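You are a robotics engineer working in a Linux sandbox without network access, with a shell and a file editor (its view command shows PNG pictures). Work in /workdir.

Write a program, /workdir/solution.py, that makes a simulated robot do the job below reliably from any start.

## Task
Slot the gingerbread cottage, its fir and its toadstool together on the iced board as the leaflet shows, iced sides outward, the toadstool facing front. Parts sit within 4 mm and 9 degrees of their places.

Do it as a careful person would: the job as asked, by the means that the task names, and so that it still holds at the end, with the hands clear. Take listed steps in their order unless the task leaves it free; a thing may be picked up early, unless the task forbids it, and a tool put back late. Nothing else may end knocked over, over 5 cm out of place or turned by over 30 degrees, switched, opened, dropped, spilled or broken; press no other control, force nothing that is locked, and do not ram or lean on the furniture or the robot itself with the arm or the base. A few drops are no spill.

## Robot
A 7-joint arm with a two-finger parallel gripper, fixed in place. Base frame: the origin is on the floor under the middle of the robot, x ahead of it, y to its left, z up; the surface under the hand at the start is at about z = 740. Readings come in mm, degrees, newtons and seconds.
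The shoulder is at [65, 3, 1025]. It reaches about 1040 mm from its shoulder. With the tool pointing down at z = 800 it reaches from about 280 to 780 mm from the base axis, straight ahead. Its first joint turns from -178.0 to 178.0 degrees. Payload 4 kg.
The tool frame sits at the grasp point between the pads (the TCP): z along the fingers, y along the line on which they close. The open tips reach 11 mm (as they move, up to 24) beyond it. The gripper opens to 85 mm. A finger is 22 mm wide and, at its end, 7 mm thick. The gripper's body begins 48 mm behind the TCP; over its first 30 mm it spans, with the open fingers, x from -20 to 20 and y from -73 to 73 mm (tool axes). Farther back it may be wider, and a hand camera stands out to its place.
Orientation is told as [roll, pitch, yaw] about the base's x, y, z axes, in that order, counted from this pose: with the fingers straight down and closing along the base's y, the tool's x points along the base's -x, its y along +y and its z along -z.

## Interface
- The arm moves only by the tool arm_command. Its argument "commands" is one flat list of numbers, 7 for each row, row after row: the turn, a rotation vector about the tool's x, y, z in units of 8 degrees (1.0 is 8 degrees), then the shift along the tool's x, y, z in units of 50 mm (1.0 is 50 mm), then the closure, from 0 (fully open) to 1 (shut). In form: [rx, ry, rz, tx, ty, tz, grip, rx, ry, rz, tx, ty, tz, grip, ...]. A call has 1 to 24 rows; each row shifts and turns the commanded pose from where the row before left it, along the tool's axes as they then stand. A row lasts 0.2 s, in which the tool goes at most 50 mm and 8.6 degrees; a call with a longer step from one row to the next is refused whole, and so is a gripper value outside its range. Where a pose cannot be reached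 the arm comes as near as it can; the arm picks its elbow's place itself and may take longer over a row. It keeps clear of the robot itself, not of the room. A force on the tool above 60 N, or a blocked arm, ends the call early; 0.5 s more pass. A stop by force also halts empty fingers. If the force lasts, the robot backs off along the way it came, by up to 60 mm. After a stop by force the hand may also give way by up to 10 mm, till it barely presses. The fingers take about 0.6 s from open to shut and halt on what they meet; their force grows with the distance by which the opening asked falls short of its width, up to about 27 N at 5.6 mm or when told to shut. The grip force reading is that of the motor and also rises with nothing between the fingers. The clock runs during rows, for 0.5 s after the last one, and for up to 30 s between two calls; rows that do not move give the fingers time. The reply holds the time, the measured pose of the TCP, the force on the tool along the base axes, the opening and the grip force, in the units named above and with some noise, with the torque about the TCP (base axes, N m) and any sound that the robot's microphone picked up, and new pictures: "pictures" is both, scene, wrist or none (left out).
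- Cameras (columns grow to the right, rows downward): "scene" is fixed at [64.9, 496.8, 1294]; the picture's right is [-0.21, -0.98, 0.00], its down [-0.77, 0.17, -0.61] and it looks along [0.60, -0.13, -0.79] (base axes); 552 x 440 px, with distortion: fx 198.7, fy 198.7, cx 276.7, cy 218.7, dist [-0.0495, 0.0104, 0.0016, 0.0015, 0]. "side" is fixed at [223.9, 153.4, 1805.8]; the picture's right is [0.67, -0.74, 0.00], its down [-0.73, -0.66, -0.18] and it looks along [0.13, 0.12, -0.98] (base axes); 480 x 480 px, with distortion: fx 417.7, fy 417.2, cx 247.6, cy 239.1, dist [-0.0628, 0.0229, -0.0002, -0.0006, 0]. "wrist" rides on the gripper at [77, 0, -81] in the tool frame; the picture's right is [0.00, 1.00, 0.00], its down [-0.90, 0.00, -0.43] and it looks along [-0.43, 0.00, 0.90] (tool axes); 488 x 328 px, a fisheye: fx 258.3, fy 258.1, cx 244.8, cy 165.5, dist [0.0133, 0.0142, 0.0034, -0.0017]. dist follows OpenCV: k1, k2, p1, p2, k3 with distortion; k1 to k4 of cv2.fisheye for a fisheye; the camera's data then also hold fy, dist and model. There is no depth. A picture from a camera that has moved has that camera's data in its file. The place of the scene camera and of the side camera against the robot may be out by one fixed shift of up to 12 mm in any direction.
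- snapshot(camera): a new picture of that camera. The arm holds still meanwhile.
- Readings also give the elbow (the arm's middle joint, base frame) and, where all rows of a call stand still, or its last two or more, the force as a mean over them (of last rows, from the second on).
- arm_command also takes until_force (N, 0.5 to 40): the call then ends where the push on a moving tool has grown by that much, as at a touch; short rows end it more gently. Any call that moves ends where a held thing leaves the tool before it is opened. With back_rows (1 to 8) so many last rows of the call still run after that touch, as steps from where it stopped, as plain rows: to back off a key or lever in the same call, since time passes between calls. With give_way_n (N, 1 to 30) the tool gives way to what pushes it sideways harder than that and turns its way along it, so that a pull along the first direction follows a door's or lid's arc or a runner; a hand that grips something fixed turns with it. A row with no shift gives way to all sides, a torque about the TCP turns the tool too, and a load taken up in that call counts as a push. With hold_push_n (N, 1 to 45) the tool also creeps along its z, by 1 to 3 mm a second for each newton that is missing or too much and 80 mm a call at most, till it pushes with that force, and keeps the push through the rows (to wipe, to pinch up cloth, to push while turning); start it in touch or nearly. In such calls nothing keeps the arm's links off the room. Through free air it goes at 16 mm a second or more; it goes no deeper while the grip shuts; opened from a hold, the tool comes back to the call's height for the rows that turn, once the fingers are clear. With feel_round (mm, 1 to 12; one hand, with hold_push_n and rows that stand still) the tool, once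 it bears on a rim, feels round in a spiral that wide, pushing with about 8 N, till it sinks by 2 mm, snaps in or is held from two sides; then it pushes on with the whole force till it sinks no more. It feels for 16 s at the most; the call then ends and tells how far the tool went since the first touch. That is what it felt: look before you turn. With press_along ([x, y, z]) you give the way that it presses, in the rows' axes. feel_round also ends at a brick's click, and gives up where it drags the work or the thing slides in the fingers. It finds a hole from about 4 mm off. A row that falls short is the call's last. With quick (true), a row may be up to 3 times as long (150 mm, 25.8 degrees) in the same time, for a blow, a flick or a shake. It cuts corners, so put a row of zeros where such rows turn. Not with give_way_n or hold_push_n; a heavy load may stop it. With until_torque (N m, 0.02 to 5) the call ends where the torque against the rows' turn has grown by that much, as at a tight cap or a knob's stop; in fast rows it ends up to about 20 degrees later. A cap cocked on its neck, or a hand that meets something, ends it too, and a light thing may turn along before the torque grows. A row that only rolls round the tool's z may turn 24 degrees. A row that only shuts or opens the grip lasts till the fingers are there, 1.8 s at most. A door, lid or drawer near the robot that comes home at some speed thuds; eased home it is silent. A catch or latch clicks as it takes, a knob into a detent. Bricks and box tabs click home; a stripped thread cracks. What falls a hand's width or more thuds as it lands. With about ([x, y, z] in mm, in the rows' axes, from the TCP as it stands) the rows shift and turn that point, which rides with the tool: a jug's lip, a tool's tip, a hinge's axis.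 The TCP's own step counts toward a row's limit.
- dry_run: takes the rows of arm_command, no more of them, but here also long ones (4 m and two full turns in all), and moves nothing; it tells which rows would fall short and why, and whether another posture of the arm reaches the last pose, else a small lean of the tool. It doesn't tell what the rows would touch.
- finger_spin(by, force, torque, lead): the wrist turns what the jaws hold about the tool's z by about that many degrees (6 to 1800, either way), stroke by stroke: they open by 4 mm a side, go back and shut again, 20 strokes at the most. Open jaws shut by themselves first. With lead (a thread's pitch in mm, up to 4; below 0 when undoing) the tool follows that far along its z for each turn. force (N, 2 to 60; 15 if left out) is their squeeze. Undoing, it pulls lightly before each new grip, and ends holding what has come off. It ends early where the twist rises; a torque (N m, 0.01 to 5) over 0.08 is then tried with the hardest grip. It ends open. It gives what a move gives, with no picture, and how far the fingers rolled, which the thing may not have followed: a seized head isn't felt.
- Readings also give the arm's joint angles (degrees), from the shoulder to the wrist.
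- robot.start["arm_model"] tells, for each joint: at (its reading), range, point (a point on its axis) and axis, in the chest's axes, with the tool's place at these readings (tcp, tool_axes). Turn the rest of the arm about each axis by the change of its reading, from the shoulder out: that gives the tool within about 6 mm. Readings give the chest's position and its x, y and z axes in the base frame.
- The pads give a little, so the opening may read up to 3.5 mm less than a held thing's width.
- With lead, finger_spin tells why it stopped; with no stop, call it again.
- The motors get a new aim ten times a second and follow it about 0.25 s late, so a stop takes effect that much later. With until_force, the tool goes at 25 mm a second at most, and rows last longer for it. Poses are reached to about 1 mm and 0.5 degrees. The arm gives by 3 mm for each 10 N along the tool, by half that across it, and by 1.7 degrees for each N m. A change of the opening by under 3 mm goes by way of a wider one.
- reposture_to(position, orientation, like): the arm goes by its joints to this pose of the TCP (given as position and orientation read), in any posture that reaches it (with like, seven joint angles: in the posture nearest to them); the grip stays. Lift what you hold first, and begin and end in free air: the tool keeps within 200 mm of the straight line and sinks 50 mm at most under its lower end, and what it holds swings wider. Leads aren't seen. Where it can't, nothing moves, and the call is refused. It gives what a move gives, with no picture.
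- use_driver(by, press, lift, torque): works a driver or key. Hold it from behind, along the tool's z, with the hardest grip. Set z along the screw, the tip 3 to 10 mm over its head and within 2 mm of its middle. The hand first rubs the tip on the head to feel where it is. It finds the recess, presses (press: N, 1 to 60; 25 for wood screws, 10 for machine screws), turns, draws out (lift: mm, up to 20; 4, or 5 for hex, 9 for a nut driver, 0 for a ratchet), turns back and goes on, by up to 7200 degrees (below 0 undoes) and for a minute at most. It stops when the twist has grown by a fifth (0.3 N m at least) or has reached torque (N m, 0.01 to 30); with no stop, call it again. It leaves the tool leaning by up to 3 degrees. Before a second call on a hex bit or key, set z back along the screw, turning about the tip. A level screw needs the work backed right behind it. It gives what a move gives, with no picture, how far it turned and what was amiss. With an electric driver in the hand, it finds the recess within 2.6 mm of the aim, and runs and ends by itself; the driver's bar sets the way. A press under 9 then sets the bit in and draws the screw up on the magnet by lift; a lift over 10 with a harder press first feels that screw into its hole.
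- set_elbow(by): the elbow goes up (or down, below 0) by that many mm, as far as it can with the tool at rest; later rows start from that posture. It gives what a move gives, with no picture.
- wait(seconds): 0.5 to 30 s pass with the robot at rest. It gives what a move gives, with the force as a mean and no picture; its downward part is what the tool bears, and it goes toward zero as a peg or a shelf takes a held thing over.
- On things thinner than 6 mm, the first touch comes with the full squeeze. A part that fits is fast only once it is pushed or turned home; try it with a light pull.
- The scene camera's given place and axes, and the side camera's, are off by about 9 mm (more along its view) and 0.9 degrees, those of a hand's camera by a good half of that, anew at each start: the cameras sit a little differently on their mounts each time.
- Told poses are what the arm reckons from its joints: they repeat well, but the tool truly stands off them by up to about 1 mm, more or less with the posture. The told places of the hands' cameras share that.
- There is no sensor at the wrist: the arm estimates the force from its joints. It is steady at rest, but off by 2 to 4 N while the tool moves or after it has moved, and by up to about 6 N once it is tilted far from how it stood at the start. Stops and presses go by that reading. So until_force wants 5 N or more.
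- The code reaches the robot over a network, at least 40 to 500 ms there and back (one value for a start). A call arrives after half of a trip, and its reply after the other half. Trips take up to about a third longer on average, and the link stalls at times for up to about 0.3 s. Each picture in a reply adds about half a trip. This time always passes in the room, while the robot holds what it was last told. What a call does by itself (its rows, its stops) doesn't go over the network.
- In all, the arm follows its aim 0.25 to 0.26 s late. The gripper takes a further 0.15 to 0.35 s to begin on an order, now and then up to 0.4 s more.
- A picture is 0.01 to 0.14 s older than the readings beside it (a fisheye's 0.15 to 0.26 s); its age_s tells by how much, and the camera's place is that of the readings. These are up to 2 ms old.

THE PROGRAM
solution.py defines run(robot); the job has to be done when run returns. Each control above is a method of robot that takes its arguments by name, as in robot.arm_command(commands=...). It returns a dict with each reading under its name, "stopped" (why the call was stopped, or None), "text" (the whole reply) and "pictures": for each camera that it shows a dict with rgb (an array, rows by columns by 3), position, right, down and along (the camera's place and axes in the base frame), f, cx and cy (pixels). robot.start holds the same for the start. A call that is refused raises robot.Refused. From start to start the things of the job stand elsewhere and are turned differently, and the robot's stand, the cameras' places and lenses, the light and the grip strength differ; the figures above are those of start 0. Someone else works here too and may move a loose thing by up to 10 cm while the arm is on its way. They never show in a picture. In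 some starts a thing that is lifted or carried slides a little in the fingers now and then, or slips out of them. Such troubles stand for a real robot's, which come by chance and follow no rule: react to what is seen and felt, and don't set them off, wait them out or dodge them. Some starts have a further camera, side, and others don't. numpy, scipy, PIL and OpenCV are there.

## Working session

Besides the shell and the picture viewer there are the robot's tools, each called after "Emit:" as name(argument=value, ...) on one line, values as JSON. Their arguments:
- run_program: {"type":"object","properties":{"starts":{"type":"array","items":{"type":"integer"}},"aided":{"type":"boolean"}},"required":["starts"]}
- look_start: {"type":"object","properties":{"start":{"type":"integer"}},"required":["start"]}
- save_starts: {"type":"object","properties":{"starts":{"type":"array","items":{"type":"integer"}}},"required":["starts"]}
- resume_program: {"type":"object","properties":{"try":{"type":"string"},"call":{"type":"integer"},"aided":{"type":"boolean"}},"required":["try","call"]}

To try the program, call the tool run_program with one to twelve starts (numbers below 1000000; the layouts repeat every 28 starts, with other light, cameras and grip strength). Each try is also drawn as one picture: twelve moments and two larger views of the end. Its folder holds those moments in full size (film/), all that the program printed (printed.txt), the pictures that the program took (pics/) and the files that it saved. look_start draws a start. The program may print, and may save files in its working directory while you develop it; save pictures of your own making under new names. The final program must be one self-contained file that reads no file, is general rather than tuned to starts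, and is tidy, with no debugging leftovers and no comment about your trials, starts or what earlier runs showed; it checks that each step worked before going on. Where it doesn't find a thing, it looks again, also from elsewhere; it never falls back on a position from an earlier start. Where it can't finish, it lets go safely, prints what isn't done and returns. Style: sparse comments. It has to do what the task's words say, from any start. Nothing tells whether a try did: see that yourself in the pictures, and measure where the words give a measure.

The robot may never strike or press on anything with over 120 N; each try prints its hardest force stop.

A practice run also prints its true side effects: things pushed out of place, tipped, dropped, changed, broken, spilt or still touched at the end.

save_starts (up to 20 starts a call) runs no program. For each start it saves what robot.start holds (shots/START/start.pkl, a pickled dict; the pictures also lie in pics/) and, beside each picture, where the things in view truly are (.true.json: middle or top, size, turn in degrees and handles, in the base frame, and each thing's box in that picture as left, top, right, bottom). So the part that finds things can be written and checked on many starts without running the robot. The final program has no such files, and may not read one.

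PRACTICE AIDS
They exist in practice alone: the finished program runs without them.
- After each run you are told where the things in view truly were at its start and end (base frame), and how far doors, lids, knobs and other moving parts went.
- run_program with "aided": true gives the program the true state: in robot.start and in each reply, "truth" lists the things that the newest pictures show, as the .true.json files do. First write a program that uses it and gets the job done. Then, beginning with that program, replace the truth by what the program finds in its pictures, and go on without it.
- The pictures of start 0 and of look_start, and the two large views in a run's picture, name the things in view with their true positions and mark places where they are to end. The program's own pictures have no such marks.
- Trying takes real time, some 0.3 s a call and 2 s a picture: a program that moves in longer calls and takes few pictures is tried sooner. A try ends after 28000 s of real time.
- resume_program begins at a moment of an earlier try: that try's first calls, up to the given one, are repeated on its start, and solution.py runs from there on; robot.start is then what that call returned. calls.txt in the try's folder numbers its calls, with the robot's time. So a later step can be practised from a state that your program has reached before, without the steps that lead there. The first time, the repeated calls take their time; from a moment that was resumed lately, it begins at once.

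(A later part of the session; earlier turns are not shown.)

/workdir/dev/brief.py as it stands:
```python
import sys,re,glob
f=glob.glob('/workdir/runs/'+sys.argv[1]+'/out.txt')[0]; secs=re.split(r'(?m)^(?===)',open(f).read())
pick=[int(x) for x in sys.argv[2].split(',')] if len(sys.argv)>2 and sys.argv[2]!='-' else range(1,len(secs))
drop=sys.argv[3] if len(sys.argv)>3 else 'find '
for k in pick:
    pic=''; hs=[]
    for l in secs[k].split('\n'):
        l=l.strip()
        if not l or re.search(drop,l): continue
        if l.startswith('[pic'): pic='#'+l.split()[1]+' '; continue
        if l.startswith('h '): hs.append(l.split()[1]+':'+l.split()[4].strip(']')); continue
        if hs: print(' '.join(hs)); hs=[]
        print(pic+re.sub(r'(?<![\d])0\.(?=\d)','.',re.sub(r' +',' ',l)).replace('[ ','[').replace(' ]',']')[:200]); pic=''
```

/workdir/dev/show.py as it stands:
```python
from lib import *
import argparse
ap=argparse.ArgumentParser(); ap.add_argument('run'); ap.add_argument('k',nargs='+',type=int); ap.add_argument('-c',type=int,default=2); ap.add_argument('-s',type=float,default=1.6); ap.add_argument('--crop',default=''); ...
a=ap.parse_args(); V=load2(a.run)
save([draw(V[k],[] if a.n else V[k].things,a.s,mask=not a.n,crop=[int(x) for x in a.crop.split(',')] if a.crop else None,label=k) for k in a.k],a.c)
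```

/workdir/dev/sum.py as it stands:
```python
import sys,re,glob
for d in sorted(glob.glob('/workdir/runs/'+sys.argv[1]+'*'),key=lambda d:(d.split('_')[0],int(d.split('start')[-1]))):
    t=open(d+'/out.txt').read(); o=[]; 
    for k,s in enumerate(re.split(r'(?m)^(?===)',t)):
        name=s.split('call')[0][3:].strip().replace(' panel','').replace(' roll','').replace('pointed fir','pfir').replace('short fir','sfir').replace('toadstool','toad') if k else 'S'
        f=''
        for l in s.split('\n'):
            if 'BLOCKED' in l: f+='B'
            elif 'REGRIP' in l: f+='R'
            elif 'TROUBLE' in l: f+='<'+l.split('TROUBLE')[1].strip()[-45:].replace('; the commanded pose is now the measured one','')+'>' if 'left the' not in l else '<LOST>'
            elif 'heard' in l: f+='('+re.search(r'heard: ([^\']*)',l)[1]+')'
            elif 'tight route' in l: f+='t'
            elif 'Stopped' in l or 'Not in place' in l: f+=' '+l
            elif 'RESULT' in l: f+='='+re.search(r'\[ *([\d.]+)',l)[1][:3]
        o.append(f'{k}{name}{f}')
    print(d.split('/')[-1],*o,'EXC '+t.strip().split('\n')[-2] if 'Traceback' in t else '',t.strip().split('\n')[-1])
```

```bash
cd /workdir; python dev/sum.py 029
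```

```text
029_start59 0S 1aside 2wall=0.4 3wall=0.3 4gable=0.6 5gable=1. 6roof=0.6 7roof=0.6 8wafer=1.0 9sfir=0.8 10pfirBR=1.0 11toad=1.1 12inspect=0.7=0.9=0.7=0.9=1.1=0.6=1.8=0.9=0.8=1.2  cpu 60 pics 128
029_start68 0S 1wall=0.3 2wall=0.8 3gable=0.5 4gable=0.8 5roof=1.5 6roof(thud)<LOST> 7roof=0.5 8wafer=1.6 9sfir=0.5 10pfir=0.5 11toadBR=0.8 12inspect=0.5=0.3=0.8=0.6=2.0=1.2=1.4=0.6=0.4=0.6  cpu 62 pics 130
029_start77 0S 1aside 2wall=0.9 3wallBR=0.6 4gable=0.8 5gable=1.2 6roof<the roof panel has moved> 7roof=1.4 8roof=0.7 9wafer=1.0 10sfir=0.9 11pfir=0.2 12toad=1.3 13inspect=0.3=0.8=0.8=1.1=1.6=0.5=0.8=1.1=0.9=1.2  cpu 63 pics 132
029_start89 0S 1wall=0.5 2wall=0.6 3gable=0.7 4gable=0.8 5roof<the roof panel has moved> 6roof=1. 7roof=1.1 8wafer=1.3 9sfir=0.6 10pfir=0.6 11toad=1.2 12inspect=0.7=0.5=0.7=0.8=0.5=0.8=1.9=1.0=1.1=1.0  cpu 57 pics 121
029_start90 0S 1wall=0.1 2wall=0.4 3gable=0.6 4gable=1.0 5roof=1.0 6roof=0.5 7wafer=0.8 8sfirBR=0.5 9pfir=1.1 10toadBRBR=0.8 11inspect=1.5=0.6=0.6=0.9=1.1=1.=0.8=1.2=1.2=1.1  cpu 57 pics 131
029_start91 0S 1wall=0.7 2wall=0.9 3gable=0.6 4gable=1.0 5roof=0.7 6roof=0.2 7wafer=0.2 8sfir=1.4 9pfir=0.7 10toad=1.4 11inspect=0.7=0.0=1.6=1.5=1.3=0.3=0.3=2.0=1.7=2.1  cpu 57 pics 120
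029_start92 0S 1wall=0.4 2wall=0.6 3gable=0.9 4gable=1.1 5roof=0.7 6roof<LOST> 7roof=1.2 8wafer=1.0 9sfir=0.2 10pfir=1.1 11toad=1.4 12inspect=0.8=0.6=1.0=1.5=1.3=1.1=0.7=0.8=1.1=1.3  cpu 59 pics 125
029_start93 0S 1wall=0.4 2wallBR=0.5 3gable=0.8 4gable=0.9 5roof=0.7 6roof=1.0 7wafer=1.8 8sfir=1.1 9pfir=1.6 10toad=1.4 11inspect=1.=1.0=0.6=0.7=1.2=0.6=2.0=0.8=0.9=1.2  cpu 56 pics 122
```

```bash
cd /workdir && grep -h -B6 BLOCKED runs/029*/out.txt | grep -v "pic\|base\|gauge"; python - <<'E'
import re,glob,numpy as np
R=[]
for f in glob.glob('/workdir/runs/029*/out.txt'):
    for m in re.finditer(r'settle.*\n *resistance (\S+).*\n *resistance (\S+).*\n.*\n *stayed \[(.*)\].*\n *resistance (\S+).*\n.*\n *stayed \[(.*)\]',open(f).read()):
        R.append([float(m[1]),float(m[2]),float(m[4]),float(m[3]),max(map(float,m[5].split()))])
R=np.sort(np.array(R),0); print(len(R)); print(R[:4].T); print(R[-5:].T)
E
python dev/brief.py 029_start68 6,7; python dev/brief.py 029_start92 6,7
```

```text
      stayed [0.95] 
      settle 2 [ 0.2   0.04 -0.55]
      resistance 1.4 [ 0.06  0.03 -1.23]
   BLOCKED
--
      settle 7 [0.2  0.04 0.12]
      resistance 0.6 [ 0.56  0.05 -0.41]
      resistance -0.1 [ 0.43  0.01 -0.01]
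      stayed [0.43] SLID
   BLOCKED
--
      settle 8 [0.12 0.21 0.13]
      resistance 0.6 [ 0.59 -0.2   0.03]
      resistance 0.9 [ 0.45 -0.19  0.03]
      stayed [0.4] SLID
   BLOCKED
--
      settle 8 [ 0.24 -0.03 -0.53]
      resistance 0.9 [ 0.55  0.6  -0.2 ]
      resistance 0.2 [-0.02 -0.27 -0.2 ]
      stayed [0.09] SLID
   BLOCKED
--
      stayed [0.86] 
      settle 10 [-0.22 -0.32  0.05]
      resistance 2.0 [-0.33 -0.3  -0.89]
   BLOCKED
--
      stayed [1.] 
      settle 6 [ 0.27 -0.1  -0.05]
      resistance 1.5 [ 0.58  0.24 -0.43]
   BLOCKED
--
      stayed [0.92] 
      settle 13 [ 0.14 -0.27 -0.59]
      resistance 2.0 [ 0.64  0.16 -1.15]
   BLOCKED
56
[[-1.1  -1.   -0.9  -0.8 ]
 [-1.1  -0.9  -0.9  -0.9 ]
 [-1.   -0.8  -0.7  -0.7 ]
 [ 0.71  0.72  0.75  0.86]
 [ 0.87  0.93  0.98  0.99]]
[[0.6 0.7 0.9 1.  1.1]
 [0.6 0.6 0.6 1.1 1.2]
 [0.8 0.8 0.9 1.1 1.1]
 [1.  1.  1.  1.  1. ]
 [1.  1.  1.  1.  1. ]]
== roof panel call 234
#70 plan 6.0 pick [33. 656. 775. 102. -19. -4.] put [49. 454. 857. 12. 4. -20.]
#71 refit roof panel 1 .97 [.23 .57 -.31 -.17 -.18 .35]
refit roof panel 3 .85 [-.27 -.26 .37 -.14 -.01 -.19]
settle 2 [.17 -.52 .52]
squeeze 13.8 16.5 9.0 9.5
#72 !! call 249 arm_command ['heard: thud', 'stopped in row 12: the held thing left the tool; the commanded pose is now the measured one'] stopped in row 12: the held thing left the tool; the commanded po
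TROUBLE stopped in row 12: the held thing left the tool; the commanded pose is now the measured one
== roof panel call 257
#77 plan 16.8 pick [40. 572. 819. -17. 49. 18.] put [48. 453. 857. 138. 23. -24.]
#78 refit roof panel 1 .9 [-.54 -.18 -.14 -.07 -.07 -.02]
refit roof panel 3 .9 [.3 .02 -.06 .04 .11 .01]
settle 0 [.98 .3 -.76]
squeeze 13.8 16.5 8.3 8.0
#80 base board .95 [.33 .6 .03 .01 0. -.07]
gauge .96 [-.26 .14 .55 -.47 .09 -.62] 16.5 7.6
#81 base board .77 [.14 -.12 -.01 .01 -.01 .01]
settle 1 [.51 -.22 -.66]
#83 base board .95 [-.26 -.47 .15 -.01 -.03 .04]
refit roof panel 2 .89 [.24 -.27 .39 -.08 .03 -.1]
RESULT roof panel [.53 .13] [.24 -.27 .39 -.08 .03 -.1]
== roof panel call 228
#70 plan 3.9 pick [33. 634. 774. 96. 10. 1.] put [74. 464. 856. 62. -27. 14.]
#71 refit roof panel 1 .97 [.96 .06 -.17 -.01 .09 .09]
refit roof panel 3 .78 [-.68 -.15 .36 .16 .16 -.19]
settle 0 [.36 .39 -.58]
squeeze 13.8 16.4 5.2 4.8
#72 !! call 242 arm_command ['stopped in row 2: the held thing left the tool; the commanded pose is now the measured one'] stopped in row 2: the held thing left the tool; the commanded pose is now the mea
TROUBLE stopped in row 2: the held thing left the tool; the commanded pose is now the measured one
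== roof panel call 251
#77 plan 3.9 pick [33. 633. 774. 96. 10. 1.] put [74. 464. 856. 62. -27. 14.]
#78 refit roof panel 1 .93 [1.31 .1 -.19 .01 .04 .06]
refit roof panel 3 .76 [-1.15 -.11 .26 .06 -.03 -.09]
settle 1 [-.81 -.26 -1.26]
squeeze 13.8 16.4 4.0 4.0
#80 base board .85 [-.26 -.21 .03 -.01 0. .02]
gauge .81 [-1.18 .01 .94 .29 .05 .03] 16.4 3.4
#81 base board .94 [.08 -.08 -.06 -.01 -.02 .01]
settle 1 [-.38 -.33 .4]
#83 base board .94 [-.38 .14 -.21 -0. .03 -.07]
refit roof panel 2 .86 [-.32 1.02 -.68 .82 .05 -.79]
RESULT roof panel [1.27 1.14] [-.32 1.02 -.68 .82 .05 -.79]
```

```bash
cd /workdir/dev && export OMP_NUM_THREADS=1 && sed -n 243,252p ../runs/029_start68/calls.log | cut -c1-170; sed -n 238,244p ../runs/029_start92/calls.log | cut -c1-170; python show.py 029_start68 72 73 74 75 76 78 -c 3 -s 1; for d in 022_start57 026_start68; do grep -B3 "left the tool" ../runs/$d/calls.log | cut -c1-200; done
```

```text
243 arm_command 4 478.2 [607.8, 361.6, 775.4] [0.1, -19.9, -44.9] [-0.5, 0.6, 1.2] 29.0 0.1 [50.3, 62.4, 18.9, 58.8, 3.7, 58.8, 91.7] 
244 arm_command 2 479.6 [607.7, 361.6, 775.4] [0.1, -19.9, -44.9] [-0.6, 0.0, 0.6] 16.5 9.0 [50.4, 62.4, 18.9, 58.8, 3.7, 58.8, 91.7] 
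245 arm_command 1 480.6 [607.7, 361.6, 775.4] [0.1, -19.9, -44.9] [-0.6, 0.2, 0.6] 16.5 9.5 [50.4, 62.4, 18.9, 58.8, 3.7, 58.8, 91.7] 
246 snapshot 0 
247 arm_command 4 482.6 [607.5, 361.0, 788.9] [0.1, -19.9, -44.9] [1.4, 2.1, -1.6] 16.5 9.7 [50.3, 61.2, 18.8, 58.7, 3.9, 60.1, 92.0] 
248 arm_command 3 484.0 [607.8, 361.4, 835.1] [0.1, -19.8, -44.9] [-0.3, -0.6, -1.6] 16.5 9.5 [50.0, 57.8, 18.4, 56.7, 4.7, 65.0, 93.0] 
249 arm_command 19 487.1 [472.3, 363.9, 960.9] [14.0, 1.6, -84.7] [0.2, -0.1, 0.0] 13.2 0.1 [61.5, 29.5, 24.8, 87.2, -6.4, 53.3, 57.4] ['heard: thud', 'stopped in row 12:
250 arm_command 2 488.9 [472.8, 363.4, 960.4] [13.9, 1.4, -84.7] [-0.4, 1.6, -3.0] 27.1 0.1 [61.4, 29.7, 24.7, 87.1, -6.3, 53.4, 57.5] 
251 arm_command 4 490.5 [460.8, 360.9, 1008.3] [14.0, 1.5, -84.7] [0.0, -0.7, 0.3] 27.1 0.1 [62.7, 25.8, 25.0, 83.8, -4.2, 60.3, 55.8] 
252 arm_command 23 496.0 [512.0, 322.7, 998.2] [0.0, 5.1, 122.0] [2.9, -1.0, 1.5] 84.8 0.1 [64.9, 44.2, 58.4, 65.8, -31.6, 86.1, -72.2] 
238 arm_command 1 404.8 [591.2, 346.8, 775.1] [-0.1, 9.9, -50.6] [1.1, -0.6, 0.3] 16.4 4.8 [20.6, 62.4, -19.1, 57.4, 7.9, 63.5, 95.7] 
239 snapshot 0 
240 arm_command 4 406.3 [590.7, 347.0, 789.5] [-0.1, 9.9, -50.6] [1.2, -0.8, 0.7] 16.4 5.2 [20.6, 61.3, -19.3, 57.1, 7.8, 64.9, 95.6] 
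241 arm_command 3 407.5 [590.6, 346.3, 834.6] [-0.1, 9.9, -50.7] [1.5, -1.0, 0.6] 13.6 0.1 [20.5, 58.1, -19.8, 55.1, 7.4, 70.0, 95.2] 
242 arm_command 20 408.4 [591.1, 347.5, 836.9] [0.3, 9.9, -50.6] [1.6, -1.3, 2.7] 13.6 0.1 [20.5, 57.9, -20.0, 55.1, 7.5, 69.8, 95.1] ['stopped in row 2: the held thing l
243 arm_command 2 409.8 [590.5, 346.6, 834.9] [-0.1, 9.9, -50.6] [1.7, -1.0, -0.4] 27.6 0.1 [20.5, 58.1, -20.0, 55.1, 7.5, 70.0, 95.1] 
244 arm_command 4 411.2 [595.9, 339.9, 884.6] [0.0, 9.9, -50.6] [0.9, -1.9, -0.4] 27.6 0.0 [20.0, 55.7, -20.5, 50.8, 7.1, 76.7, 95.6] 
T 300 [ 0.16 -0.07  0.16  0.12  0.09 -0.07]
301 arm_command 3 500.7 [465.9, 212.9, 834.6] [0.1, -9.9, -63.1] [-0.4, 0.2, 1.2] 16.5 4.6 [28.8, 36.0, -8.1, 100.6, 20.2, 46.9, 67.2] 
T 301 [-0.34  0.63  0.26  0.21  0.14 -0.07]
302 arm_command 17 503.7 [421.2, 341.4, 904.9] [17.8, 8.5, -113.7] [-0.5, -0.9, 0.6] 13.5 0.1 [58.5, 26.4, 8.1, 104.4, 18.7, 38.3, -0.3] ['heard: thud', 'stopped in row 11: the held thing left the too
422 snapshot 0 
423 arm_command 4 728.7 [519.0, 248.7, 788.9] [-0.5, 19.8, 138.4] [-0.5, 0.8, -1.1] 16.5 9.6 [69.8, 54.1, 51.2, 97.6, -32.0, 40.3, -52.6] 
424 arm_command 3 730.1 [519.1, 248.2, 834.7] [-0.4, 19.8, 138.4] [0.4, 1.8, -2.4] 16.5 9.6 [71.4, 50.1, 54.5, 96.2, -28.4, 45.6, -53.7] 
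425 arm_command 19 733.3 [473.7, 347.4, 905.7] [12.4, -1.1, -168.5] [2.3, 0.2, -1.1] 13.2 0.1 [64.6, 47.3, 39.5, 70.2, -17.3, 76.7, -17.3] ['stopped in row 12: the held thing left the tool; the comman
```

View /tmp/m.png

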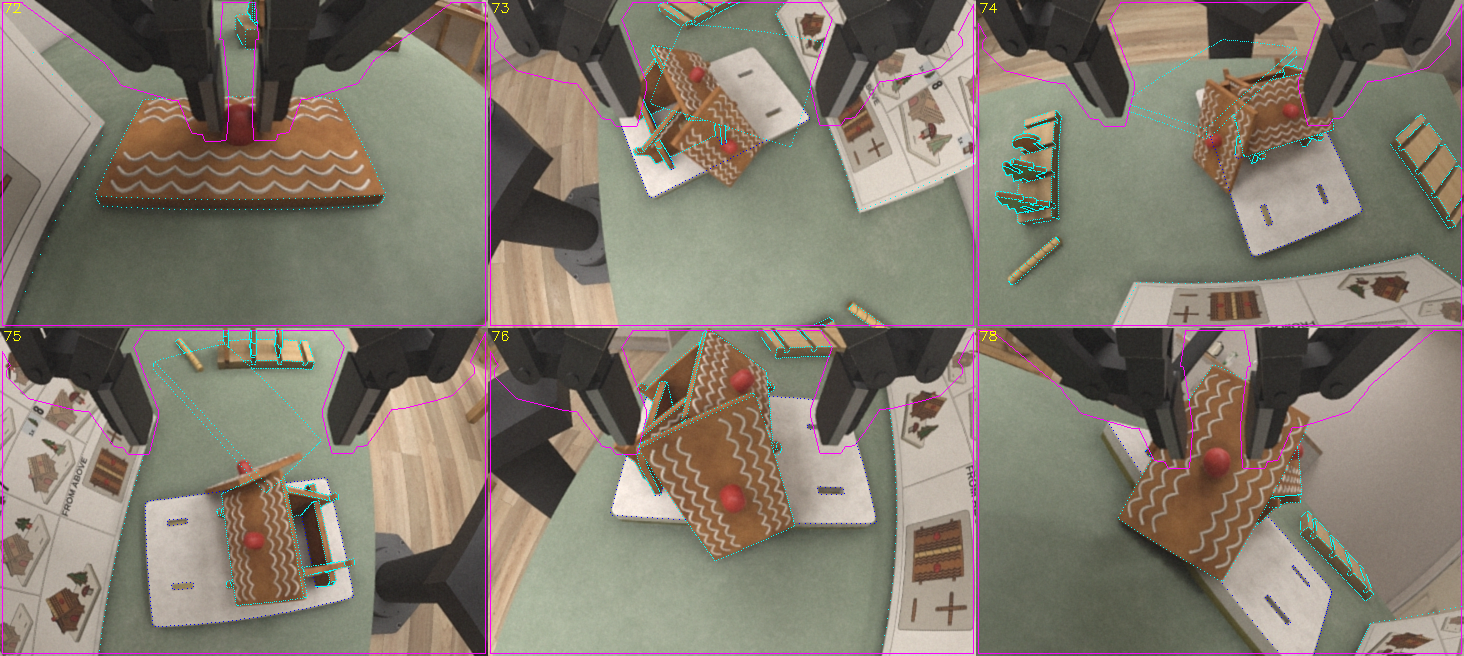

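Emit:
run_program(starts=[94,95,96,97,98,99,100,101,102,103,104,105])

```text
start 94: the program ran to its end; ended at 195 s after 90 calls; force stops 0; side effects: none; picture: runs/030_start94/film.png
truly, at the start (base frame, mm): iced cottage board middle [247.0, 530.0, 748.0], turned -146.0 degrees; gingerbread wall middle [100.0, 667.0, 785.0], turned -45.0 degrees; gingerbread gable middle [170.0, 738.0, 799.0], turned -45.0 degrees; gingerbread roof panel middle [343.0, 342.0, 751.0], turned 8.0 degrees; gingerbread wall middle [135.0, 703.0, 785.0], turned -45.0 degrees; gingerbread gable middle [206.0, 774.0, 799.0], turned -45.0 degrees; gingerbread roof panel middle [472.0, 437.0, 751.0], turned 129.0 degrees; wafer roll middle [441.0, 129.0, 746.0], turned -50.0 degrees; toadstool biscuit middle [572.0, 304.0, 779.0], turned -76.0 degrees; short fir biscuit middle [621.0, 316.0, 787.0], turned -76.0 degrees; pointed fir biscuit middle [669.0, 329.0, 795.0], turned -76.0 degrees
truly, at the end (base frame, mm): iced cottage board middle [247.0, 530.0, 748.0], turned -146.0 degrees; gingerbread wall middle [100.0, 667.0, 785.0], turned -45.0 degrees; gingerbread gable middle [170.0, 738.0, 799.0], turned -45.0 degrees; gingerbread roof panel middle [343.0, 342.0, 751.0], turned 8.0 degrees; gingerbread wall middle [135.0, 703.0, 785.0], turned -45.0 degrees; gingerbread gable middle [206.0, 774.0, 799.0], turned -45.0 degrees; gingerbread roof panel middle [472.0, 437.0, 751.0], turned 129.0 degrees; wafer roll middle [441.0, 129.0, 746.0], turned -50.0 degrees; toadstool biscuit middle [572.0, 304.0, 779.0], turned -76.0 degrees; short fir biscuit middle [621.0, 316.0, 787.0], turned -76.0 degrees; pointed fir biscuit middle [669.0, 329.0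, 795.0], turned -76.0 degrees

start 95: the program ran to its end; ended at 791 s after 450 calls; force stops 0; side effects: none; picture: runs/030_start95/film.png
truly, at the start (base frame, mm): iced cottage board middle [350.0, 461.0, 748.0], turned -167.0 degrees; gingerbread wall middle [99.0, 549.0, 785.0], turned -37.0 degrees; gingerbread gable middle [160.0, 628.0, 799.0], turned -37.0 degrees; gingerbread roof panel middle [464.0, 263.0, 751.0], turned 110.0 degrees; gingerbread wall middle [130.0, 588.0, 785.0], turned -37.0 degrees; gingerbread gable middle [190.0, 668.0, 799.0], turned -37.0 degrees; gingerbread roof panel middle [562.0, 387.0, 751.0], turned -39.0 degrees; wafer roll middle [343.0, 296.0, 746.0], turned -149.0 degrees; toadstool biscuit middle [619.0, 177.0, 779.0], turned -49.0 degrees; short fir biscuit middle [657.0, 210.0, 787.0], turned -49.0 degrees; pointed fir biscuit middle [695.0, 242.0, 795.0], turned -49.0 degrees; long biscuit rack middle [145.0, 608.0, 750.0], turned -37.0 degrees
truly, at the end (base frame, mm): iced cottage board middle [350.0, 461.0, 748.0], turned -167.0 degrees; gingerbread wall middle [354.0, 462.0, 781.0], turned -77.0 degrees; gingerbread gable middle [384.0, 510.0, 805.0], turned -167.0 degrees; gingerbread roof panel middle [356.0, 463.0, 838.0], turned -167.0 degrees; gingerbread wall middle [433.0, 480.0, 781.0], turned 103.0 degrees; gingerbread gable middle [403.0, 432.0, 805.0], turned 13.0 degrees; gingerbread roof panel middle [430.0, 480.0, 838.0], turned 13.0 degrees; wafer roll middle [393.0, 471.0, 863.0], turned -77.0 degrees; toadstool biscuit middle [255.0, 491.0, 775.0], turned -167.0 degrees; short fir biscuit middle [274.0, 408.0, 783.0], turned 13.0 degrees; pointed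 fir biscuit middle [274.0, 408.0, 801.0], turned -77.0 degrees; long biscuit rack middle [145.0, 608.0, 750.0], turned -37.0 degrees; cottage leaflet middle [601.0, 621.0, 873.0], turned -44.0 degrees

start 96: the program ran to its end; ended at 754 s after 485 calls; force stops 0; side effects: none; picture: runs/030_start96/film.png
truly, at the start (base frame, mm): iced cottage board middle [409.0, 425.0, 748.0], turned 60.0 degrees; gingerbread wall middle [213.0, 600.0, 785.0], turned -15.0 degrees; gingerbread gable middle [239.0, 696.0, 799.0], turned -15.0 degrees; gingerbread roof panel middle [521.0, 249.0, 751.0], turned -41.0 degrees; gingerbread wall middle [226.0, 648.0, 785.0], turned -15.0 degrees; gingerbread gable middle [252.0, 745.0, 799.0], turned -15.0 degrees; gingerbread roof panel middle [609.0, 361.0, 751.0], turned -45.0 degrees; wafer roll middle [784.0, 276.0, 746.0], turned 172.0 degrees; toadstool biscuit middle [669.0, 140.0, 779.0], turned -35.0 degrees; short fir biscuit middle [698.0, 181.0, 787.0], turned -35.0 degrees; pointed fir biscuit middle [726.0, 222.0, 795.0], turned -35.0 degrees; long biscuit rack middle [232.0, 672.0, 750.0], turned -15.0 degrees
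truly, at the end (base frame, mm): iced cottage board middle [409.0, 425.0, 748.0], turned 60.0 degrees; gingerbread wall middle [368.0, 351.0, 781.0], turned -30.0 degrees; gingerbread gable middle [422.0, 366.0, 805.0], turned 60.0 degrees; gingerbread roof panel middle [406.0, 419.0, 838.0], turned 60.0 degrees; gingerbread wall middle [407.0, 420.0, 781.0], turned 150.0 degrees; gingerbread gable middle [353.0, 406.0, 805.0], turned -120.0 degrees; gingerbread roof panel middle [367.0, 353.0, 838.0], turned -120.0 degrees; wafer roll middle [386.0, 386.0, 863.0], turned -30.0 degrees; toadstool biscuit middle [495.0, 474.0, 775.0], turned 61.0 degrees; short fir biscuit middle [422.0, 516.0, 783.0], turned 60.0 degrees; pointed fir biscuit middle [422.0, 516.0, 801.0], turned -30.0 degrees; cottage leaflet middle [601.0, 624.0, 873.0], turned -46.0 degrees; long biscuit rack middle [232.0, 672.0, 750.0], turned -15.0 degrees

start 97: the program ran to its end; ended at 752 s after 443 calls; force stops 0; side effects: none; picture: runs/030_start97/film.png
truly, at the start (base frame, mm): iced cottage board middle [324.0, 489.0, 748.0], turned -132.0 degrees; gingerbread wall middle [68.0, 550.0, 785.0], turned -46.0 degrees; gingerbread gable middle [140.0, 620.0, 799.0], turned -46.0 degrees; gingerbread roof panel middle [476.0, 229.0, 751.0], turned 45.0 degrees; gingerbread wall middle [104.0, 585.0, 785.0], turned -46.0 degrees; gingerbread gable middle [175.0, 655.0, 799.0], turned -46.0 degrees; gingerbread roof panel middle [581.0, 408.0, 751.0], turned -151.0 degrees; wafer roll middle [437.0, 372.0, 746.0], turned 3.0 degrees; toadstool biscuit middle [595.0, 116.0, 779.0], turned -47.0 degrees; short fir biscuit middle [632.0, 149.0, 787.0],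 turned -47.0 degrees; pointed fir biscuit middle [669.0, 183.0, 795.0], turned -47.0 degrees; long biscuit rack middle [122.0, 602.0, 750.0], turned -46.0 degrees
truly, at the end (base frame, mm): iced cottage board middle [324.0, 489.0, 748.0], turned -132.0 degrees; gingerbread wall middle [381.0, 553.0, 781.0], turned 138.0 degrees; gingerbread gable middle [325.0, 550.0, 805.0], turned -132.0 degrees; gingerbread roof panel middle [329.0, 494.0, 838.0], turned 48.0 degrees; gingerbread wall middle [328.0, 493.0, 781.0], turned -42.0 degrees; gingerbread gable middle [384.0, 496.0, 805.0], turned 48.0 degrees; gingerbread roof panel middle [379.0, 551.0, 838.0], turned -132.0 degrees; wafer roll middle [354.0, 523.0, 863.0], turned -42.0 degrees; toadstool biscuit middle [230.0, 459.0, 775.0], turned -132.0 degrees; short fir biscuit middle [294.0, 402.0, 783.0], turned 48.0 degrees; pointed fir biscuit middle [294.0, 402.0, 801.0], turned -42.0 degrees; long biscuit rack middle [122.0, 602.0, 750.0], turned -46.0 degrees; cottage leaflet middle [570.0, 674.0, 873.0], turned -44.0 degrees

start 98: the program ran to its end; ended at 811 s after 391 calls; force stops 0; side effects: none; picture: runs/030_start98/film.png
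truly, at the start (base frame, mm): iced cottage board middle [314.0, 413.0, 748.0], turned 71.0 degrees; gingerbread wall middle [141.0, 546.0, 785.0], turned -20.0 degrees; gingerbread gable middle [175.0, 640.0, 799.0], turned -20.0 degrees; gingerbread roof panel middle [400.0, 198.0, 751.0], turned -16.0 degrees; gingerbread wall middle [158.0, 593.0, 785.0], turned -20.0 degrees; gingerbread gable middle [192.0, 687.0, 799.0], turned -20.0 degrees; gingerbread roof panel middle [514.0, 295.0, 751.0], turned -150.0 degrees; wafer roll middle [606.0, 70.0, 746.0], turned 41.0 degrees; toadstool biscuit middle [555.0, 124.0, 779.0], turned -47.0 degrees; short fir biscuit middle [592.0, 158.0, 787.0], turned -47.0 degrees; pointed fir biscuit middle [628.0, 192.0, 795.0], turned -47.0 degrees; cottage leaflet middle [513.0, 598.0, 873.0], turned -45.0 degrees; long biscuit rack middle [167.0, 616.0, 750.0], turned -20.0 degrees
truly, at the end (base frame, mm): iced cottage board middle [314.0, 413.0, 748.0], turned 71.0 degrees; gingerbread wall middle [287.0, 332.0, 781.0], turned -19.0 degrees; gingerbread gable middle [337.0, 357.0, 805.0], turned 72.0 degrees; gingerbread roof panel middle [287.0, 334.0, 838.0], turned 71.0 degrees; gingerbread wall middle [311.0, 408.0, 781.0], turned 161.0 degrees; gingerbread gable middle [261.0, 383.0, 805.0], turned -109.0 degrees; gingerbread roof panel middle [311.0, 406.0, 838.0], turned -109.0 degrees; wafer roll middle [301.0, 370.0, 863.0], turned -19.0 degrees; toadstool biscuit middle [388.0, 477.0, 775.0], turned 71.0 degrees; short fir biscuit middle [308.0, 505.0, 783.0], turned 71.0 degrees; pointed fir biscuit middle [307.0, 504.0, 801.0], turned 161.0 degrees; cottage leaflet middle [513.0, 598.0, 873.0], turned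 -45.0 degrees; long biscuit rack middle [167.0, 616.0, 750.0], turned -20.0 degrees

start 99: the program ran to its end; ended at 732 s after 398 calls; force stops 0; side effects: none; picture: runs/030_start99/film.png
truly, at the start (base frame, mm): iced cottage board middle [482.0, 259.0, 748.0], turned -175.0 degrees; gingerbread wall middle [416.0, 525.0, 785.0], turned -119.0 degrees; gingerbread gable middle [503.0, 476.0, 799.0], turned -119.0 degrees; gingerbread roof panel middle [401.0, 21.0, 751.0], turned -77.0 degrees; gingerbread wall middle [460.0, 500.0, 785.0], turned -119.0 degrees; gingerbread gable middle [547.0, 451.0, 799.0], turned -119.0 degrees; gingerbread roof panel middle [560.0, 3.0, 751.0], turned -9.0 degrees; wafer roll middle [416.0, 172.0, 762.0], turned 79.0 degrees; toadstool biscuit middle [431.0, -138.0, 779.0], turned -111.0 degrees; short fir biscuit middle [478.0, -156.0, 787.0], turned -111.0 degrees; pointed fir biscuit middle [524.0, -174.0, 795.0], turned -111.0 degrees; cottage leaflet middle [742.0, 273.0, 873.0], turned -93.0 degrees; short biscuit rack middle [454.0, -147.0, 750.0], turned -111.0 degrees
truly, at the end (base frame, mm): iced cottage board middle [482.0, 259.0, 748.0], turned -175.0 degrees; gingerbread wall middle [567.0, 267.0, 781.0], turned 95.0 degrees; gingerbread gable middle [523.0, 303.0, 805.0], turned -174.0 degrees; gingerbread roof panel middle [564.0, 267.0, 838.0], turned 5.0 degrees; gingerbread wall middle [487.0, 259.0, 781.0], turned -85.0 degrees; gingerbread gable middle [530.0, 223.0, 805.0], turned 5.0 degrees; gingerbread roof panel middle [488.0, 261.0, 838.0], turned 5.0 degrees; wafer roll middle [526.0, 263.0, 863.0], turned 95.0 degrees; toadstool biscuit middle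 [393.0, 301.0, 775.0], turned -175.0 degrees; short fir biscuit middle [401.0, 216.0, 783.0], turned 5.0 degrees; pointed fir biscuit middle [401.0, 216.0, 801.0], turned -85.0 degrees; long biscuit rack middle [481.0, 488.0, 750.0], turned -119.0 degrees; cottage leaflet middle [742.0, 273.0, 873.0], turned -93.0 degrees

start 100: the program ran to its end; ended at 782 s after 391 calls; force stops 0; side effects: none; picture: runs/030_start100/film.png
truly, at the start (base frame, mm): iced cottage board middle [276.0, 481.0, 748.0], turned -125.0 degrees; gingerbread wall middle [43.0, 601.0, 785.0], turned -52.0 degrees; gingerbread gable middle [122.0, 662.0, 799.0], turned -52.0 degrees; gingerbread roof panel middle [374.0, 305.0, 751.0], turned 151.0 degrees; gingerbread wall middle [82.0, 631.0, 785.0], turned -52.0 degrees; gingerbread gable middle [162.0, 693.0, 799.0], turned -52.0 degrees; gingerbread roof panel middle [560.0, 420.0, 751.0], turned -45.0 degrees; wafer roll middle [477.0, 83.0, 746.0], turned 84.0 degrees; toadstool biscuit middle [575.0, 171.0, 779.0], turned -29.0 degrees; short fir biscuit middle [599.0, 214.0, 787.0], turned -29.0 degrees; pointed fir biscuit middle [624.0, 258.0, 795.0], turned -29.0 degrees; short biscuit rack middle [587.0, 192.0, 750.0], turned -29.0 degrees; upper fountain column middle [684.0, -30.0, 779.0], turned -45.0 degrees
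truly, at the end (base frame, mm): iced cottage board middle [276.0, 481.0, 748.0], turned -125.0 degrees; gingerbread wall middle [324.0, 551.0, 781.0], turned 145.0 degrees; gingerbread gable middle [269.0, 541.0, 805.0], turned -124.0 degrees; gingerbread roof panel middle [281.0, 487.0, 838.0], turned 55.0 degrees; gingerbread wall middle [279.0, 485.0, 781.0], turned -35.0 degrees; gingerbread gable middle [334.0, 496.0, 805.0], turned 55.0 degrees; gingerbread roof panel middle [324.0, 550.0, 838.0], turned 55.0 degrees; wafer roll middle [301.0, 519.0, 863.0], turned 145.0 degrees; toadstool biscuit middle [187.0, 439.0, 775.0], turned -125.0 degrees; short fir biscuit middle [257.0, 391.0, 783.0], turned 56.0 degrees; pointed fir biscuit middle [258.0, 391.0, 801.0], turned -34.0 degrees; long biscuit rack middle [102.0, 647.0, 750.0], turned -52.0 degrees; cottage leaflet middle [413.0, 738.0, 873.0], turned -49.0 degrees

start 101: the program ran to its end; ended at 741 s after 429 calls; force stops 0; side effects: none; picture: runs/030_start101/film.png
truly, at the start (base frame, mm): iced cottage board middle [288.0, 412.0, 748.0], turned 18.0 degrees; gingerbread wall middle [124.0, 546.0, 785.0], turned -10.0 degrees; gingerbread gable middle [141.0, 645.0, 799.0], turned -10.0 degrees; gingerbread roof panel middle [374.0, 163.0, 751.0], turned -65.0 degrees; gingerbread wall middle [133.0, 596.0, 785.0], turned -10.0 degrees; gingerbread gable middle [150.0, 694.0, 799.0], turned -10.0 degrees; gingerbread roof panel middle [469.0, 270.0, 751.0], turned -152.0 degrees; wafer roll middle [667.0, 91.0, 746.0], turned 2.0 degrees; toadstool biscuit middle [635.0, 184.0, 779.0], turned -29.0 degrees; short fir biscuit middle [659.0, 228.0, 787.0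], turned -29.0 degrees; pointed fir biscuit middle [683.0, 271.0, 795.0], turned -29.0 degrees; long biscuit rack middle [137.0, 620.0, 750.0], turned -10.0 degrees
truly, at the end (base frame, mm): iced cottage board middle [288.0, 412.0, 748.0], turned 18.0 degrees; gingerbread wall middle [207.0, 386.0, 781.0], turned -72.0 degrees; gingerbread gable middle [258.0, 360.0, 805.0], turned 18.0 degrees; gingerbread roof panel middle [209.0, 387.0, 838.0], turned -162.0 degrees; gingerbread wall middle [283.0, 411.0, 781.0], turned 108.0 degrees; gingerbread gable middle [232.0, 436.0, 805.0], turned -162.0 degrees; gingerbread roof panel middle [281.0, 410.0, 838.0], turned -162.0 degrees; wafer roll middle [245.0, 399.0, 863.0], turned 108.0 degrees; toadstool biscuit middle [384.0, 390.0, 775.0], turned 18.0 degrees; short fir biscuit middle [357.0, 471.0, 783.0], turned 18.0 degrees; pointed fir biscuit middle [357.0, 471.0, 801.0], turned 108.0 degrees; long biscuit rack middle [137.0, 620.0, 750.0], turned -10.0 degrees; cottage leaflet middle [496.0, 605.0, 873.0], turned -46.0 degrees

start 102: the program ran to its end; ended at 886 s after 441 calls; force stops 0; side effects: none; picture: runs/030_start102/film.png
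truly, at the start (base frame, mm): iced cottage board middle [323.0, 361.0, 748.0], turned 50.0 degrees; gingerbread wall middle [126.0, 579.0, 785.0], turned -53.0 degrees; gingerbread gable middle [206.0, 639.0, 799.0], turned -53.0 degrees; gingerbread roof panel middle [406.0, 146.0, 751.0], turned -34.0 degrees; gingerbread wall middle [166.0, 609.0, 785.0], turned -53.0 degrees; gingerbread gable middle [246.0, 669.0, 799.0], turned -53.0 degrees; gingerbread roof panel middle [729.0, 261.0, 751.0], turned 44.0 degrees; wafer roll middle [561.0, -26.0, 746.0], turned -70.0 degrees; toadstool biscuit middle [595.0, 93.0, 779.0], turned -45.0 degrees; short fir biscuit middle [631.0, 129.0, 787.0], turned -45.0 degrees; pointed fir biscuit middle [666.0, 164.0, 795.0], turned -45.0 degrees; short biscuit rack middle [613.0, 111.0, 750.0], turned -45.0 degrees; upper fountain column middle [719.0, -136.0, 779.0], turned -45.0 degrees
truly, at the end (base frame, mm): iced cottage board middle [323.0, 361.0, 748.0], turned 50.0 degrees; gingerbread wall middle [267.0, 296.0, 781.0], turned -40.0 degrees; gingerbread gable middle [263.0, 353.0, 805.0], turned -130.0 degrees; gingerbread roof panel middle [269.0, 297.0, 838.0], turned 49.0 degrees; gingerbread wall middle [319.0, 357.0, 781.0], turned 140.0 degrees; gingerbread gable middle [324.0, 301.0, 805.0], turned 50.0 degrees; gingerbread roof panel middle [318.0, 356.0, 838.0], turned 49.0 degrees; wafer roll middle [293.0, 327.0, 863.0], turned -41.0 degrees; toadstool biscuit middle [416.0, 394.0, 775.0], turned 50.0 degrees; short fir biscuit middle [351.0, 449.0, 783.0], turned 50.0 degrees; pointed fir biscuit middle [351.0, 449.0, 801.0], turned 140.0 degrees; cottage leaflet middle [549.0, 511.0, 873.0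], turned -41.0 degrees; long biscuit rack middle [186.0, 624.0, 750.0], turned -53.0 degrees

start 103: the program ran to its end; ended at 678 s after 381 calls; force stops 0; side effects: none; picture: runs/030_start103/film.png
truly, at the start (base frame, mm): iced cottage board middle [361.0, 328.0, 748.0], turned -140.0 degrees; gingerbread wall middle [57.0, 482.0, 785.0], turned -45.0 degrees; gingerbread gable middle [127.0, 553.0, 799.0], turned -45.0 degrees; gingerbread roof panel middle [407.0, 134.0, 751.0], turned -43.0 degrees; gingerbread wall middle [92.0, 517.0, 785.0], turned -45.0 degrees; gingerbread gable middle [162.0, 589.0, 799.0], turned -45.0 degrees; gingerbread roof panel middle [545.0, 221.0, 751.0], turned 7.0 degrees; wafer roll middle [523.0, 7.0, 756.0], turned 52.0 degrees; toadstool biscuit middle [610.0, 96.0, 779.0], turned -46.0 degrees; short fir biscuit middle [646.0, 131.0, 787.0], turned -46.0 degrees; pointed fir biscuit middle [682.0, 166.0, 795.0], turned -46.0 degrees; cottage leaflet middle [532.0, 574.0, 873.0], turned -45.0 degrees; short biscuit rack middle [628.0, 113.0, 750.0], turned -46.0 degrees; long biscuit rack middle [109.0, 535.0, 750.0], turned -45.0 degrees
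truly, at the end (base frame, mm): iced cottage board middle [361.0, 328.0, 748.0], turned -140.0 degrees; gingerbread wall middle [427.0, 381.0, 781.0], turned 129.0 degrees; gingerbread gable middle [371.0, 387.0, 805.0], turned -140.0 degrees; gingerbread roof panel middle [366.0, 332.0, 838.0], turned 39.0 degrees; gingerbread wall middle [365.0, 330.0, 781.0], turned -51.0 degrees; gingerbread gable middle [421.0, 325.0, 805.0], turned 40.0 degrees; gingerbread roof panel middle [425.0, 381.0, 838.0], turned 39.0 degrees; wafer roll middle [395.0, 356.0, 863.0], turned -51.0 degrees; toadstool biscuit middle [263.0, 311.0, 775.0], turned -141.0 degrees; short fir biscuit middle [318.0, 246.0, 783.0], turned 40.0 degrees; pointed fir biscuit middle [318.0, 245.0, 801.0], turned -50.0 degrees; cottage leaflet middle [532.0, 574.0, 873.0], turned -45.0 degrees; long biscuit rack middle [109.0, 535.0, 750.0], turned -45.0 degrees

start 104: the program ran to its end; ended at 538 s after 331 calls; force stops 0; side effects: gb ridge broken; picture: runs/030_start104/film.png
truly, at the start (base frame, mm): iced cottage board middle [235.0, 459.0, 748.0], turned 30.0 degrees; gingerbread wall middle [1.0, 583.0, 785.0], turned -49.0 degrees; gingerbread gable middle [76.0, 648.0, 799.0], turned -49.0 degrees; gingerbread roof panel middle [343.0, 250.0, 751.0], turned -137.0 degrees; gingerbread wall middle [38.0, 615.0, 785.0], turned -49.0 degrees; gingerbread gable middle [114.0, 681.0, 799.0], turned -49.0 degrees; gingerbread roof panel middle [499.0, 295.0, 751.0], turned -64.0 degrees; wafer roll middle [442.0, 425.0, 746.0], turned 40.0 degrees; toadstool biscuit middle [594.0, 191.0, 779.0], turned -31.0 degrees; short fir biscuit middle [620.0, 234.0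, 787.0], turned -31.0 degrees; pointed fir biscuit middle [645.0, 276.0, 795.0], turned -31.0 degrees; cottage leaflet middle [478.0, 633.0, 873.0], turned -45.0 degrees; long biscuit rack middle [57.0, 632.0, 750.0], turned -49.0 degrees
truly, at the end (base frame, mm): iced cottage board middle [235.0, 459.0, 748.0], turned 30.0 degrees; gingerbread wall middle [162.0, 415.0, 781.0], turned -60.0 degrees; gingerbread gable middle [176.0, 471.0, 805.0], turned -150.0 degrees; gingerbread roof panel middle [163.0, 418.0, 838.0], turned -150.0 degrees; gingerbread wall middle [231.0, 456.0, 781.0], turned 120.0 degrees; gingerbread gable middle [216.0, 401.0, 805.0], turned 30.0 degrees; gingerbread roof panel middle [229.0, 454.0, 838.0], turned -150.0 degrees; wafer roll middle [-11561.0, -3641.0, -60000.0], turned 119.0 degrees; toadstool biscuit middle [594.0, 191.0, 779.0], turned -31.0 degrees; short fir biscuit middle [620.0, 234.0, 787.0], turned -31.0 degrees; pointed fir biscuit middle [645.0, 276.0, 795.0], turned -31.0 degrees; long biscuit rack middle [57.0, 632.0, 750.0], turned -49.0 degrees; cottage leaflet middle [478.0, 633.0, 873.0], turned -45.0 degrees

start 105: the program ran to its end; ended at 749 s after 479 calls; force stops 0; side effects: none; picture: runs/030_start105/film.png
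truly, at the start (base frame, mm): iced cottage board middle [300.0, 430.0, 748.0], turned 131.0 degrees; gingerbread wall middle [39.0, 539.0, 785.0], turned -48.0 degrees; gingerbread gable middle [113.0, 606.0, 799.0], turned -48.0 degrees; gingerbread roof panel middle [453.0, 166.0, 751.0], turned -48.0 degrees; gingerbread wall middle [76.0, 573.0, 785.0], turned -48.0 degrees; gingerbread gable middle [150.0, 640.0, 799.0], turned -48.0 degrees; gingerbread roof panel middle [714.0, 367.0, 751.0], turned -169.0 degrees; wafer roll middle [372.0, 494.0, 760.0], turned -127.0 degrees; toadstool biscuit middle [591.0, 86.0, 779.0], turned -40.0 degrees; short fir biscuit middle [622.0, 124.0, 787.0], turned -40.0 degrees; pointed fir biscuit middle [654.0, 163.0, 795.0], turned -40.0 degrees; long biscuit rack middle [94.0, 589.0, 750.0], turned -48.0 degrees; cottage leaflet middle [513.0, 598.0, 873.0], turned -45.0 degrees
truly, at the end (base frame, mm): iced cottage board middle [300.0, 430.0, 748.0], turned 131.0 degrees; gingerbread wall middle [303.0, 426.0, 781.0], turned -139.0 degrees; gingerbread gable middle [360.0, 423.0, 805.0], turned 132.0 degrees; gingerbread roof panel middle [305.0, 425.0, 838.0], turned 132.0 degrees; gingerbread wall middle [356.0, 366.0, 781.0], turned 41.0 degrees; gingerbread gable middle [300.0, 370.0, 805.0], turned -49.0 degrees; gingerbread roof panel middle [355.0, 368.0, 838.0], turned 132.0 degrees; wafer roll middle [329.0, 396.0, 863.0], turned -138.0 degrees; toadstool biscuit middle [281.0, 527.0, 775.0], turned 131.0 degrees; short fir biscuit middle [217.0, 471.0, 783.0], turned 131.0 degrees; pointed fir biscuit middle [218.0, 471.0, 801.0], turned 41.0 degrees; long biscuit rack middle [94.0, 589.0, 750.0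], turned -48.0 degrees; cottage leaflet middle [513.0, 598.0, 873.0], turned -45.0 degrees
```

```bash
cd /workdir; python dev/sum.py 030; cat runs/030*/printed.txt | sort | uniq -c | head
```

```text
030_start94 0S Stopped: the long rack is nowhere to be seen Not in place: wall, wall, gable, gable, roof panel, roof panel, wafer roll, short fir, pointed fir, toadstool.  cpu 40 pics 42
030_start95 0S 1wall=0.3 2wallBR=0.4 3gable=0.5 4gable=0.3 5roof=0.7 6roof<LOST> 7roof=0.6 8wafer=0.5 9sfir=0.4 10pfir=0.7 11toad=0.8 12inspect=0.5=0.4=0.5=0.5=1.0=0.2=0.5=0.7=1.1=1.3  cpu 59 pics 129
030_start96 0S 1wall=0.3 2wallBR=0.2 3gable=0.4 4gable=0.8 5roof=0.6 6roof=0.6 7wafer=0.2 8sfirBRBRBR=0.2 9pfir=1.0 10toadBR=0.8 11inspect=0.4=0.5=0.7=0.8=0.9=0.4=0.8=0.6=1.1=0.8  cpu 56 pics 138
030_start97 0S 1wallBR=0.5 2wall=0.3 3gable=0.4 4gable=0.5 5roof=0.3 6roof=0.8 7wafer=0.4 8sfir=0.4 9pfir=0.2 10toadBR=1. 11inspect=0.6=1.0=0.5=0.7=0.5=0.6=0.1=0.8=0.1=0.7  cpu 55 pics 126
030_start98 0S 1wall=0.9 2wall=0.7 3gable=1.7 4gable=1.0 5roof=0.8 6roof=1.1 7wafer=1.5 8sfir=1.1 9pfir=1.6 10toad=1.9 11inspect=0.8=1.0=1.6=0.9=1.2=1.3=3.0=2.3=1.4=1.1=1.8  cpu 55 pics 122
030_start99 0S 1aside 2wall=0.3 3wall=0.3 4gable=0.9 5gable=1.1 6roof=1.8 7roof=1.5 8wafer=0.5 9sfir=0.6 10pfir=0.5 11toad=0.8 12inspect=0.4=0.2=0.8=0.9=1.1=1.3=0.4=0.7=0.1=0.8  cpu 59 pics 124
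030_start100 0S 1wall=0.9 2wall=0.6 3gable=0.4 4gable=1.1 5roof=0.8 6roof=0.5 7wafer=1.7 8sfir=0.8 9pfir=0.8 10toad=1.3 11inspect=0.9=0.5=1.2=0.9=0.7=0.5=2.0=0.9=0.7=1.1  cpu 56 pics 118
030_start101 0S 1wallBR=0.3 2wall=0.5 3gable=0.6 4gable=0.8 5roof=0.7 6roof=0.6 7wafer=1.2 8sfir=0.7 9pfir=0.4 10toad=1.1 11inspect=0.6=0.6=0.8=0.6=0.9=0.8=1.2=0.6=0.5=1.1  cpu 55 pics 122
030_start102 0S 1wall=0.4 2wall=0.6 3gable=1.1 4gable=1.1 5roof=0.5 6roof=0.8 7wafer< the row's line, as far along as the tool got> 8wafer< the row's line, as far along as the tool got> 9wafer< the row's line, as far along as the tool got> 10wafer=0.6 11sfir=0.9 12pfir=0.6 13toad=1.4 14inspect=0.5=0.9=0.9=1.3=0.6=0.7=0.7=0.9=0.4=1.4  cpu 59 pics 127
030_start103 0S 1wall=0.6 2wall=0.5 3gable=0.8 4gable=0.9 5roof=0.2 6roof=0.9 7wafer=0.3 8sfir=0.7 9pfir=1. 10toad=0.7 11inspect=1.1=0.8=0.4=0.8=0.3=0.6=0.4=0.9=0.9=0.7  cpu 55 pics 118
030_start104 0S 1wall=0.6 2wall=0.3 3gable=0.7 4gable=0.9 5roof=0.3 6roof=1.8 7wafer=3.0<the wafer roll does not sit in its place> 8wafer<the wafer roll has moved> 9wafer(crash)<LOST> 10wafer<the wafer roll has moved> 11wafer<the wafer roll has moved> 12wafer<the wafer roll has moved> 13wafer<the wafer roll has moved> 14wafer<the wafer roll has moved> Stopped: the wafer roll has moved Not in place: wafer roll, short fir, pointed fir, toadstool.  cpu 53 pics 106
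030_start105 0S 1aside 2wall=0.5 3wallBR=0.3 4gable=0.8 5gable=0.9 6roof=0.4 7roof=0.7 8wafer=0.8 9sfirBR=0.7 10pfir=0.4 11toad=0.9 12inspect=0.4=0.3=0.4=1.=1.1=0.9=0.6=0.8=0.2=1.0  cpu 60 pics 133
```

```bash
cd /workdir && export OMP_NUM_THREADS=1; python dev/brief.py 030_start94 0 | cut -c1-150 | head -50; cd dev; python show.py 030_start94 0 1 2 7 8 15 -c 3 -s 1
```

```text
!! call 2 reposture_to ['stops so far: 1', "stopped: the arm was blocked (arm near the robot's body); the commanded pose is now the measured one"] the
!! call 3 arm_command ['stops so far: 1'] None
#0 !! call 5 arm_command ['stops so far: 1'] None
#1 !! call 7 arm_command ['stops so far: 1'] None
#2 !! call 9 arm_command ['stops so far: 1'] None
#3 !! call 11 arm_command ['stops so far: 1'] None
#4 !! call 13 arm_command ['stops so far: 1'] None
!! call 14 arm_command ['stops so far: 1'] None
#5 !! call 16 arm_command ['stops so far: 1'] None
#6 !! call 18 arm_command ['stops so far: 1'] None
#7 !! call 20 arm_command ['stops so far: 1'] None
#8 !! call 22 arm_command ['stops so far: 1'] None
#9 !! call 24 arm_command ['stops so far: 1'] None
#10 !! call 26 arm_command ['stops so far: 1'] None
#11 !! call 28 arm_command ['stops so far: 1'] None
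#12 !! call 30 arm_command ['stops so far: 1'] None
#13 !! call 32 arm_command ['stops so far: 1'] None
#14 calibrate 6 [-.59 -1.38 .12 -.14 .45 -.85 -.2 -.48 -.74 .93 .24] .9567411679884643
!! call 34 arm_command ['stops so far: 1'] None
#15 !! call 36 arm_command ['stops so far: 1'] None
#16 !! call 38 arm_command ['stops so far: 1'] None
#17 !! call 40 arm_command ['stops so far: 1'] None
#18 !! call 42 arm_command ['stops so far: 1'] None
#19 !! call 44 arm_command ['stops so far: 1'] None
!! call 45 arm_command ['stops so far: 1'] None
#20 !! call 47 arm_command ['stops so far: 1'] None
#21 !! call 49 arm_command ['stops so far: 1'] None
#22 !! call 51 arm_command ['stops so far: 1'] None
#23 !! call 53 arm_command ['stops so far: 1'] None
#24 !! call 55 arm_command ['stops so far: 1'] None
#25 !! call 57 arm_command ['stops so far: 1'] None
#26 stock {(0, 'pointed fir'): .29, (0, 'toadstool'): .31, (0, 'short fir'): .21, (1, 'pointed fir'): .35, (1, 'toadstool'): .82, (1, 'short fir'): .2
icing toadstool [.72 .05] 28
icing short fir [.67 .72] 155
icing pointed fir [.9 .15] 23
!! call 59 arm_command ['stops so far: 1'] None
#27 !! call 61 arm_command ['stops so far: 1'] None
#28 !! call 63 arm_command ['stops so far: 1'] None
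#29 stock {(0, 'gable'): .19, (0, 'wall'): .36, (1, 'gable'): .24, (1, 'wall'): .4, (2, 'gable'): .41, (2, 'wall'): .26, (3, 'gable'): .34, (3, 'wall'
!! call 65 arm_command ['stops so far: 1'] None
#30 !! call 67 arm_command ['stops so far: 1'] None
#31 !! call 69 arm_command ['stops so far: 1'] None
#32 !! call 71 arm_command ['stops so far: 1'] None
#33 !! call 73 arm_command ['stops so far: 1'] None
#34 !! call 75 arm_command ['stops so far: 1'] None
#35 !! call 77 arm_command ['stops so far: 1'] None
#36 !! call 79 arm_command ['stops so far: 1'] None
#37 !! call 81 arm_command ['stops so far: 1'] None
!! call 82 arm_command ['stops so far: 1'] None
#38 !! call 84 arm_command ['stops so far: 1'] None
```

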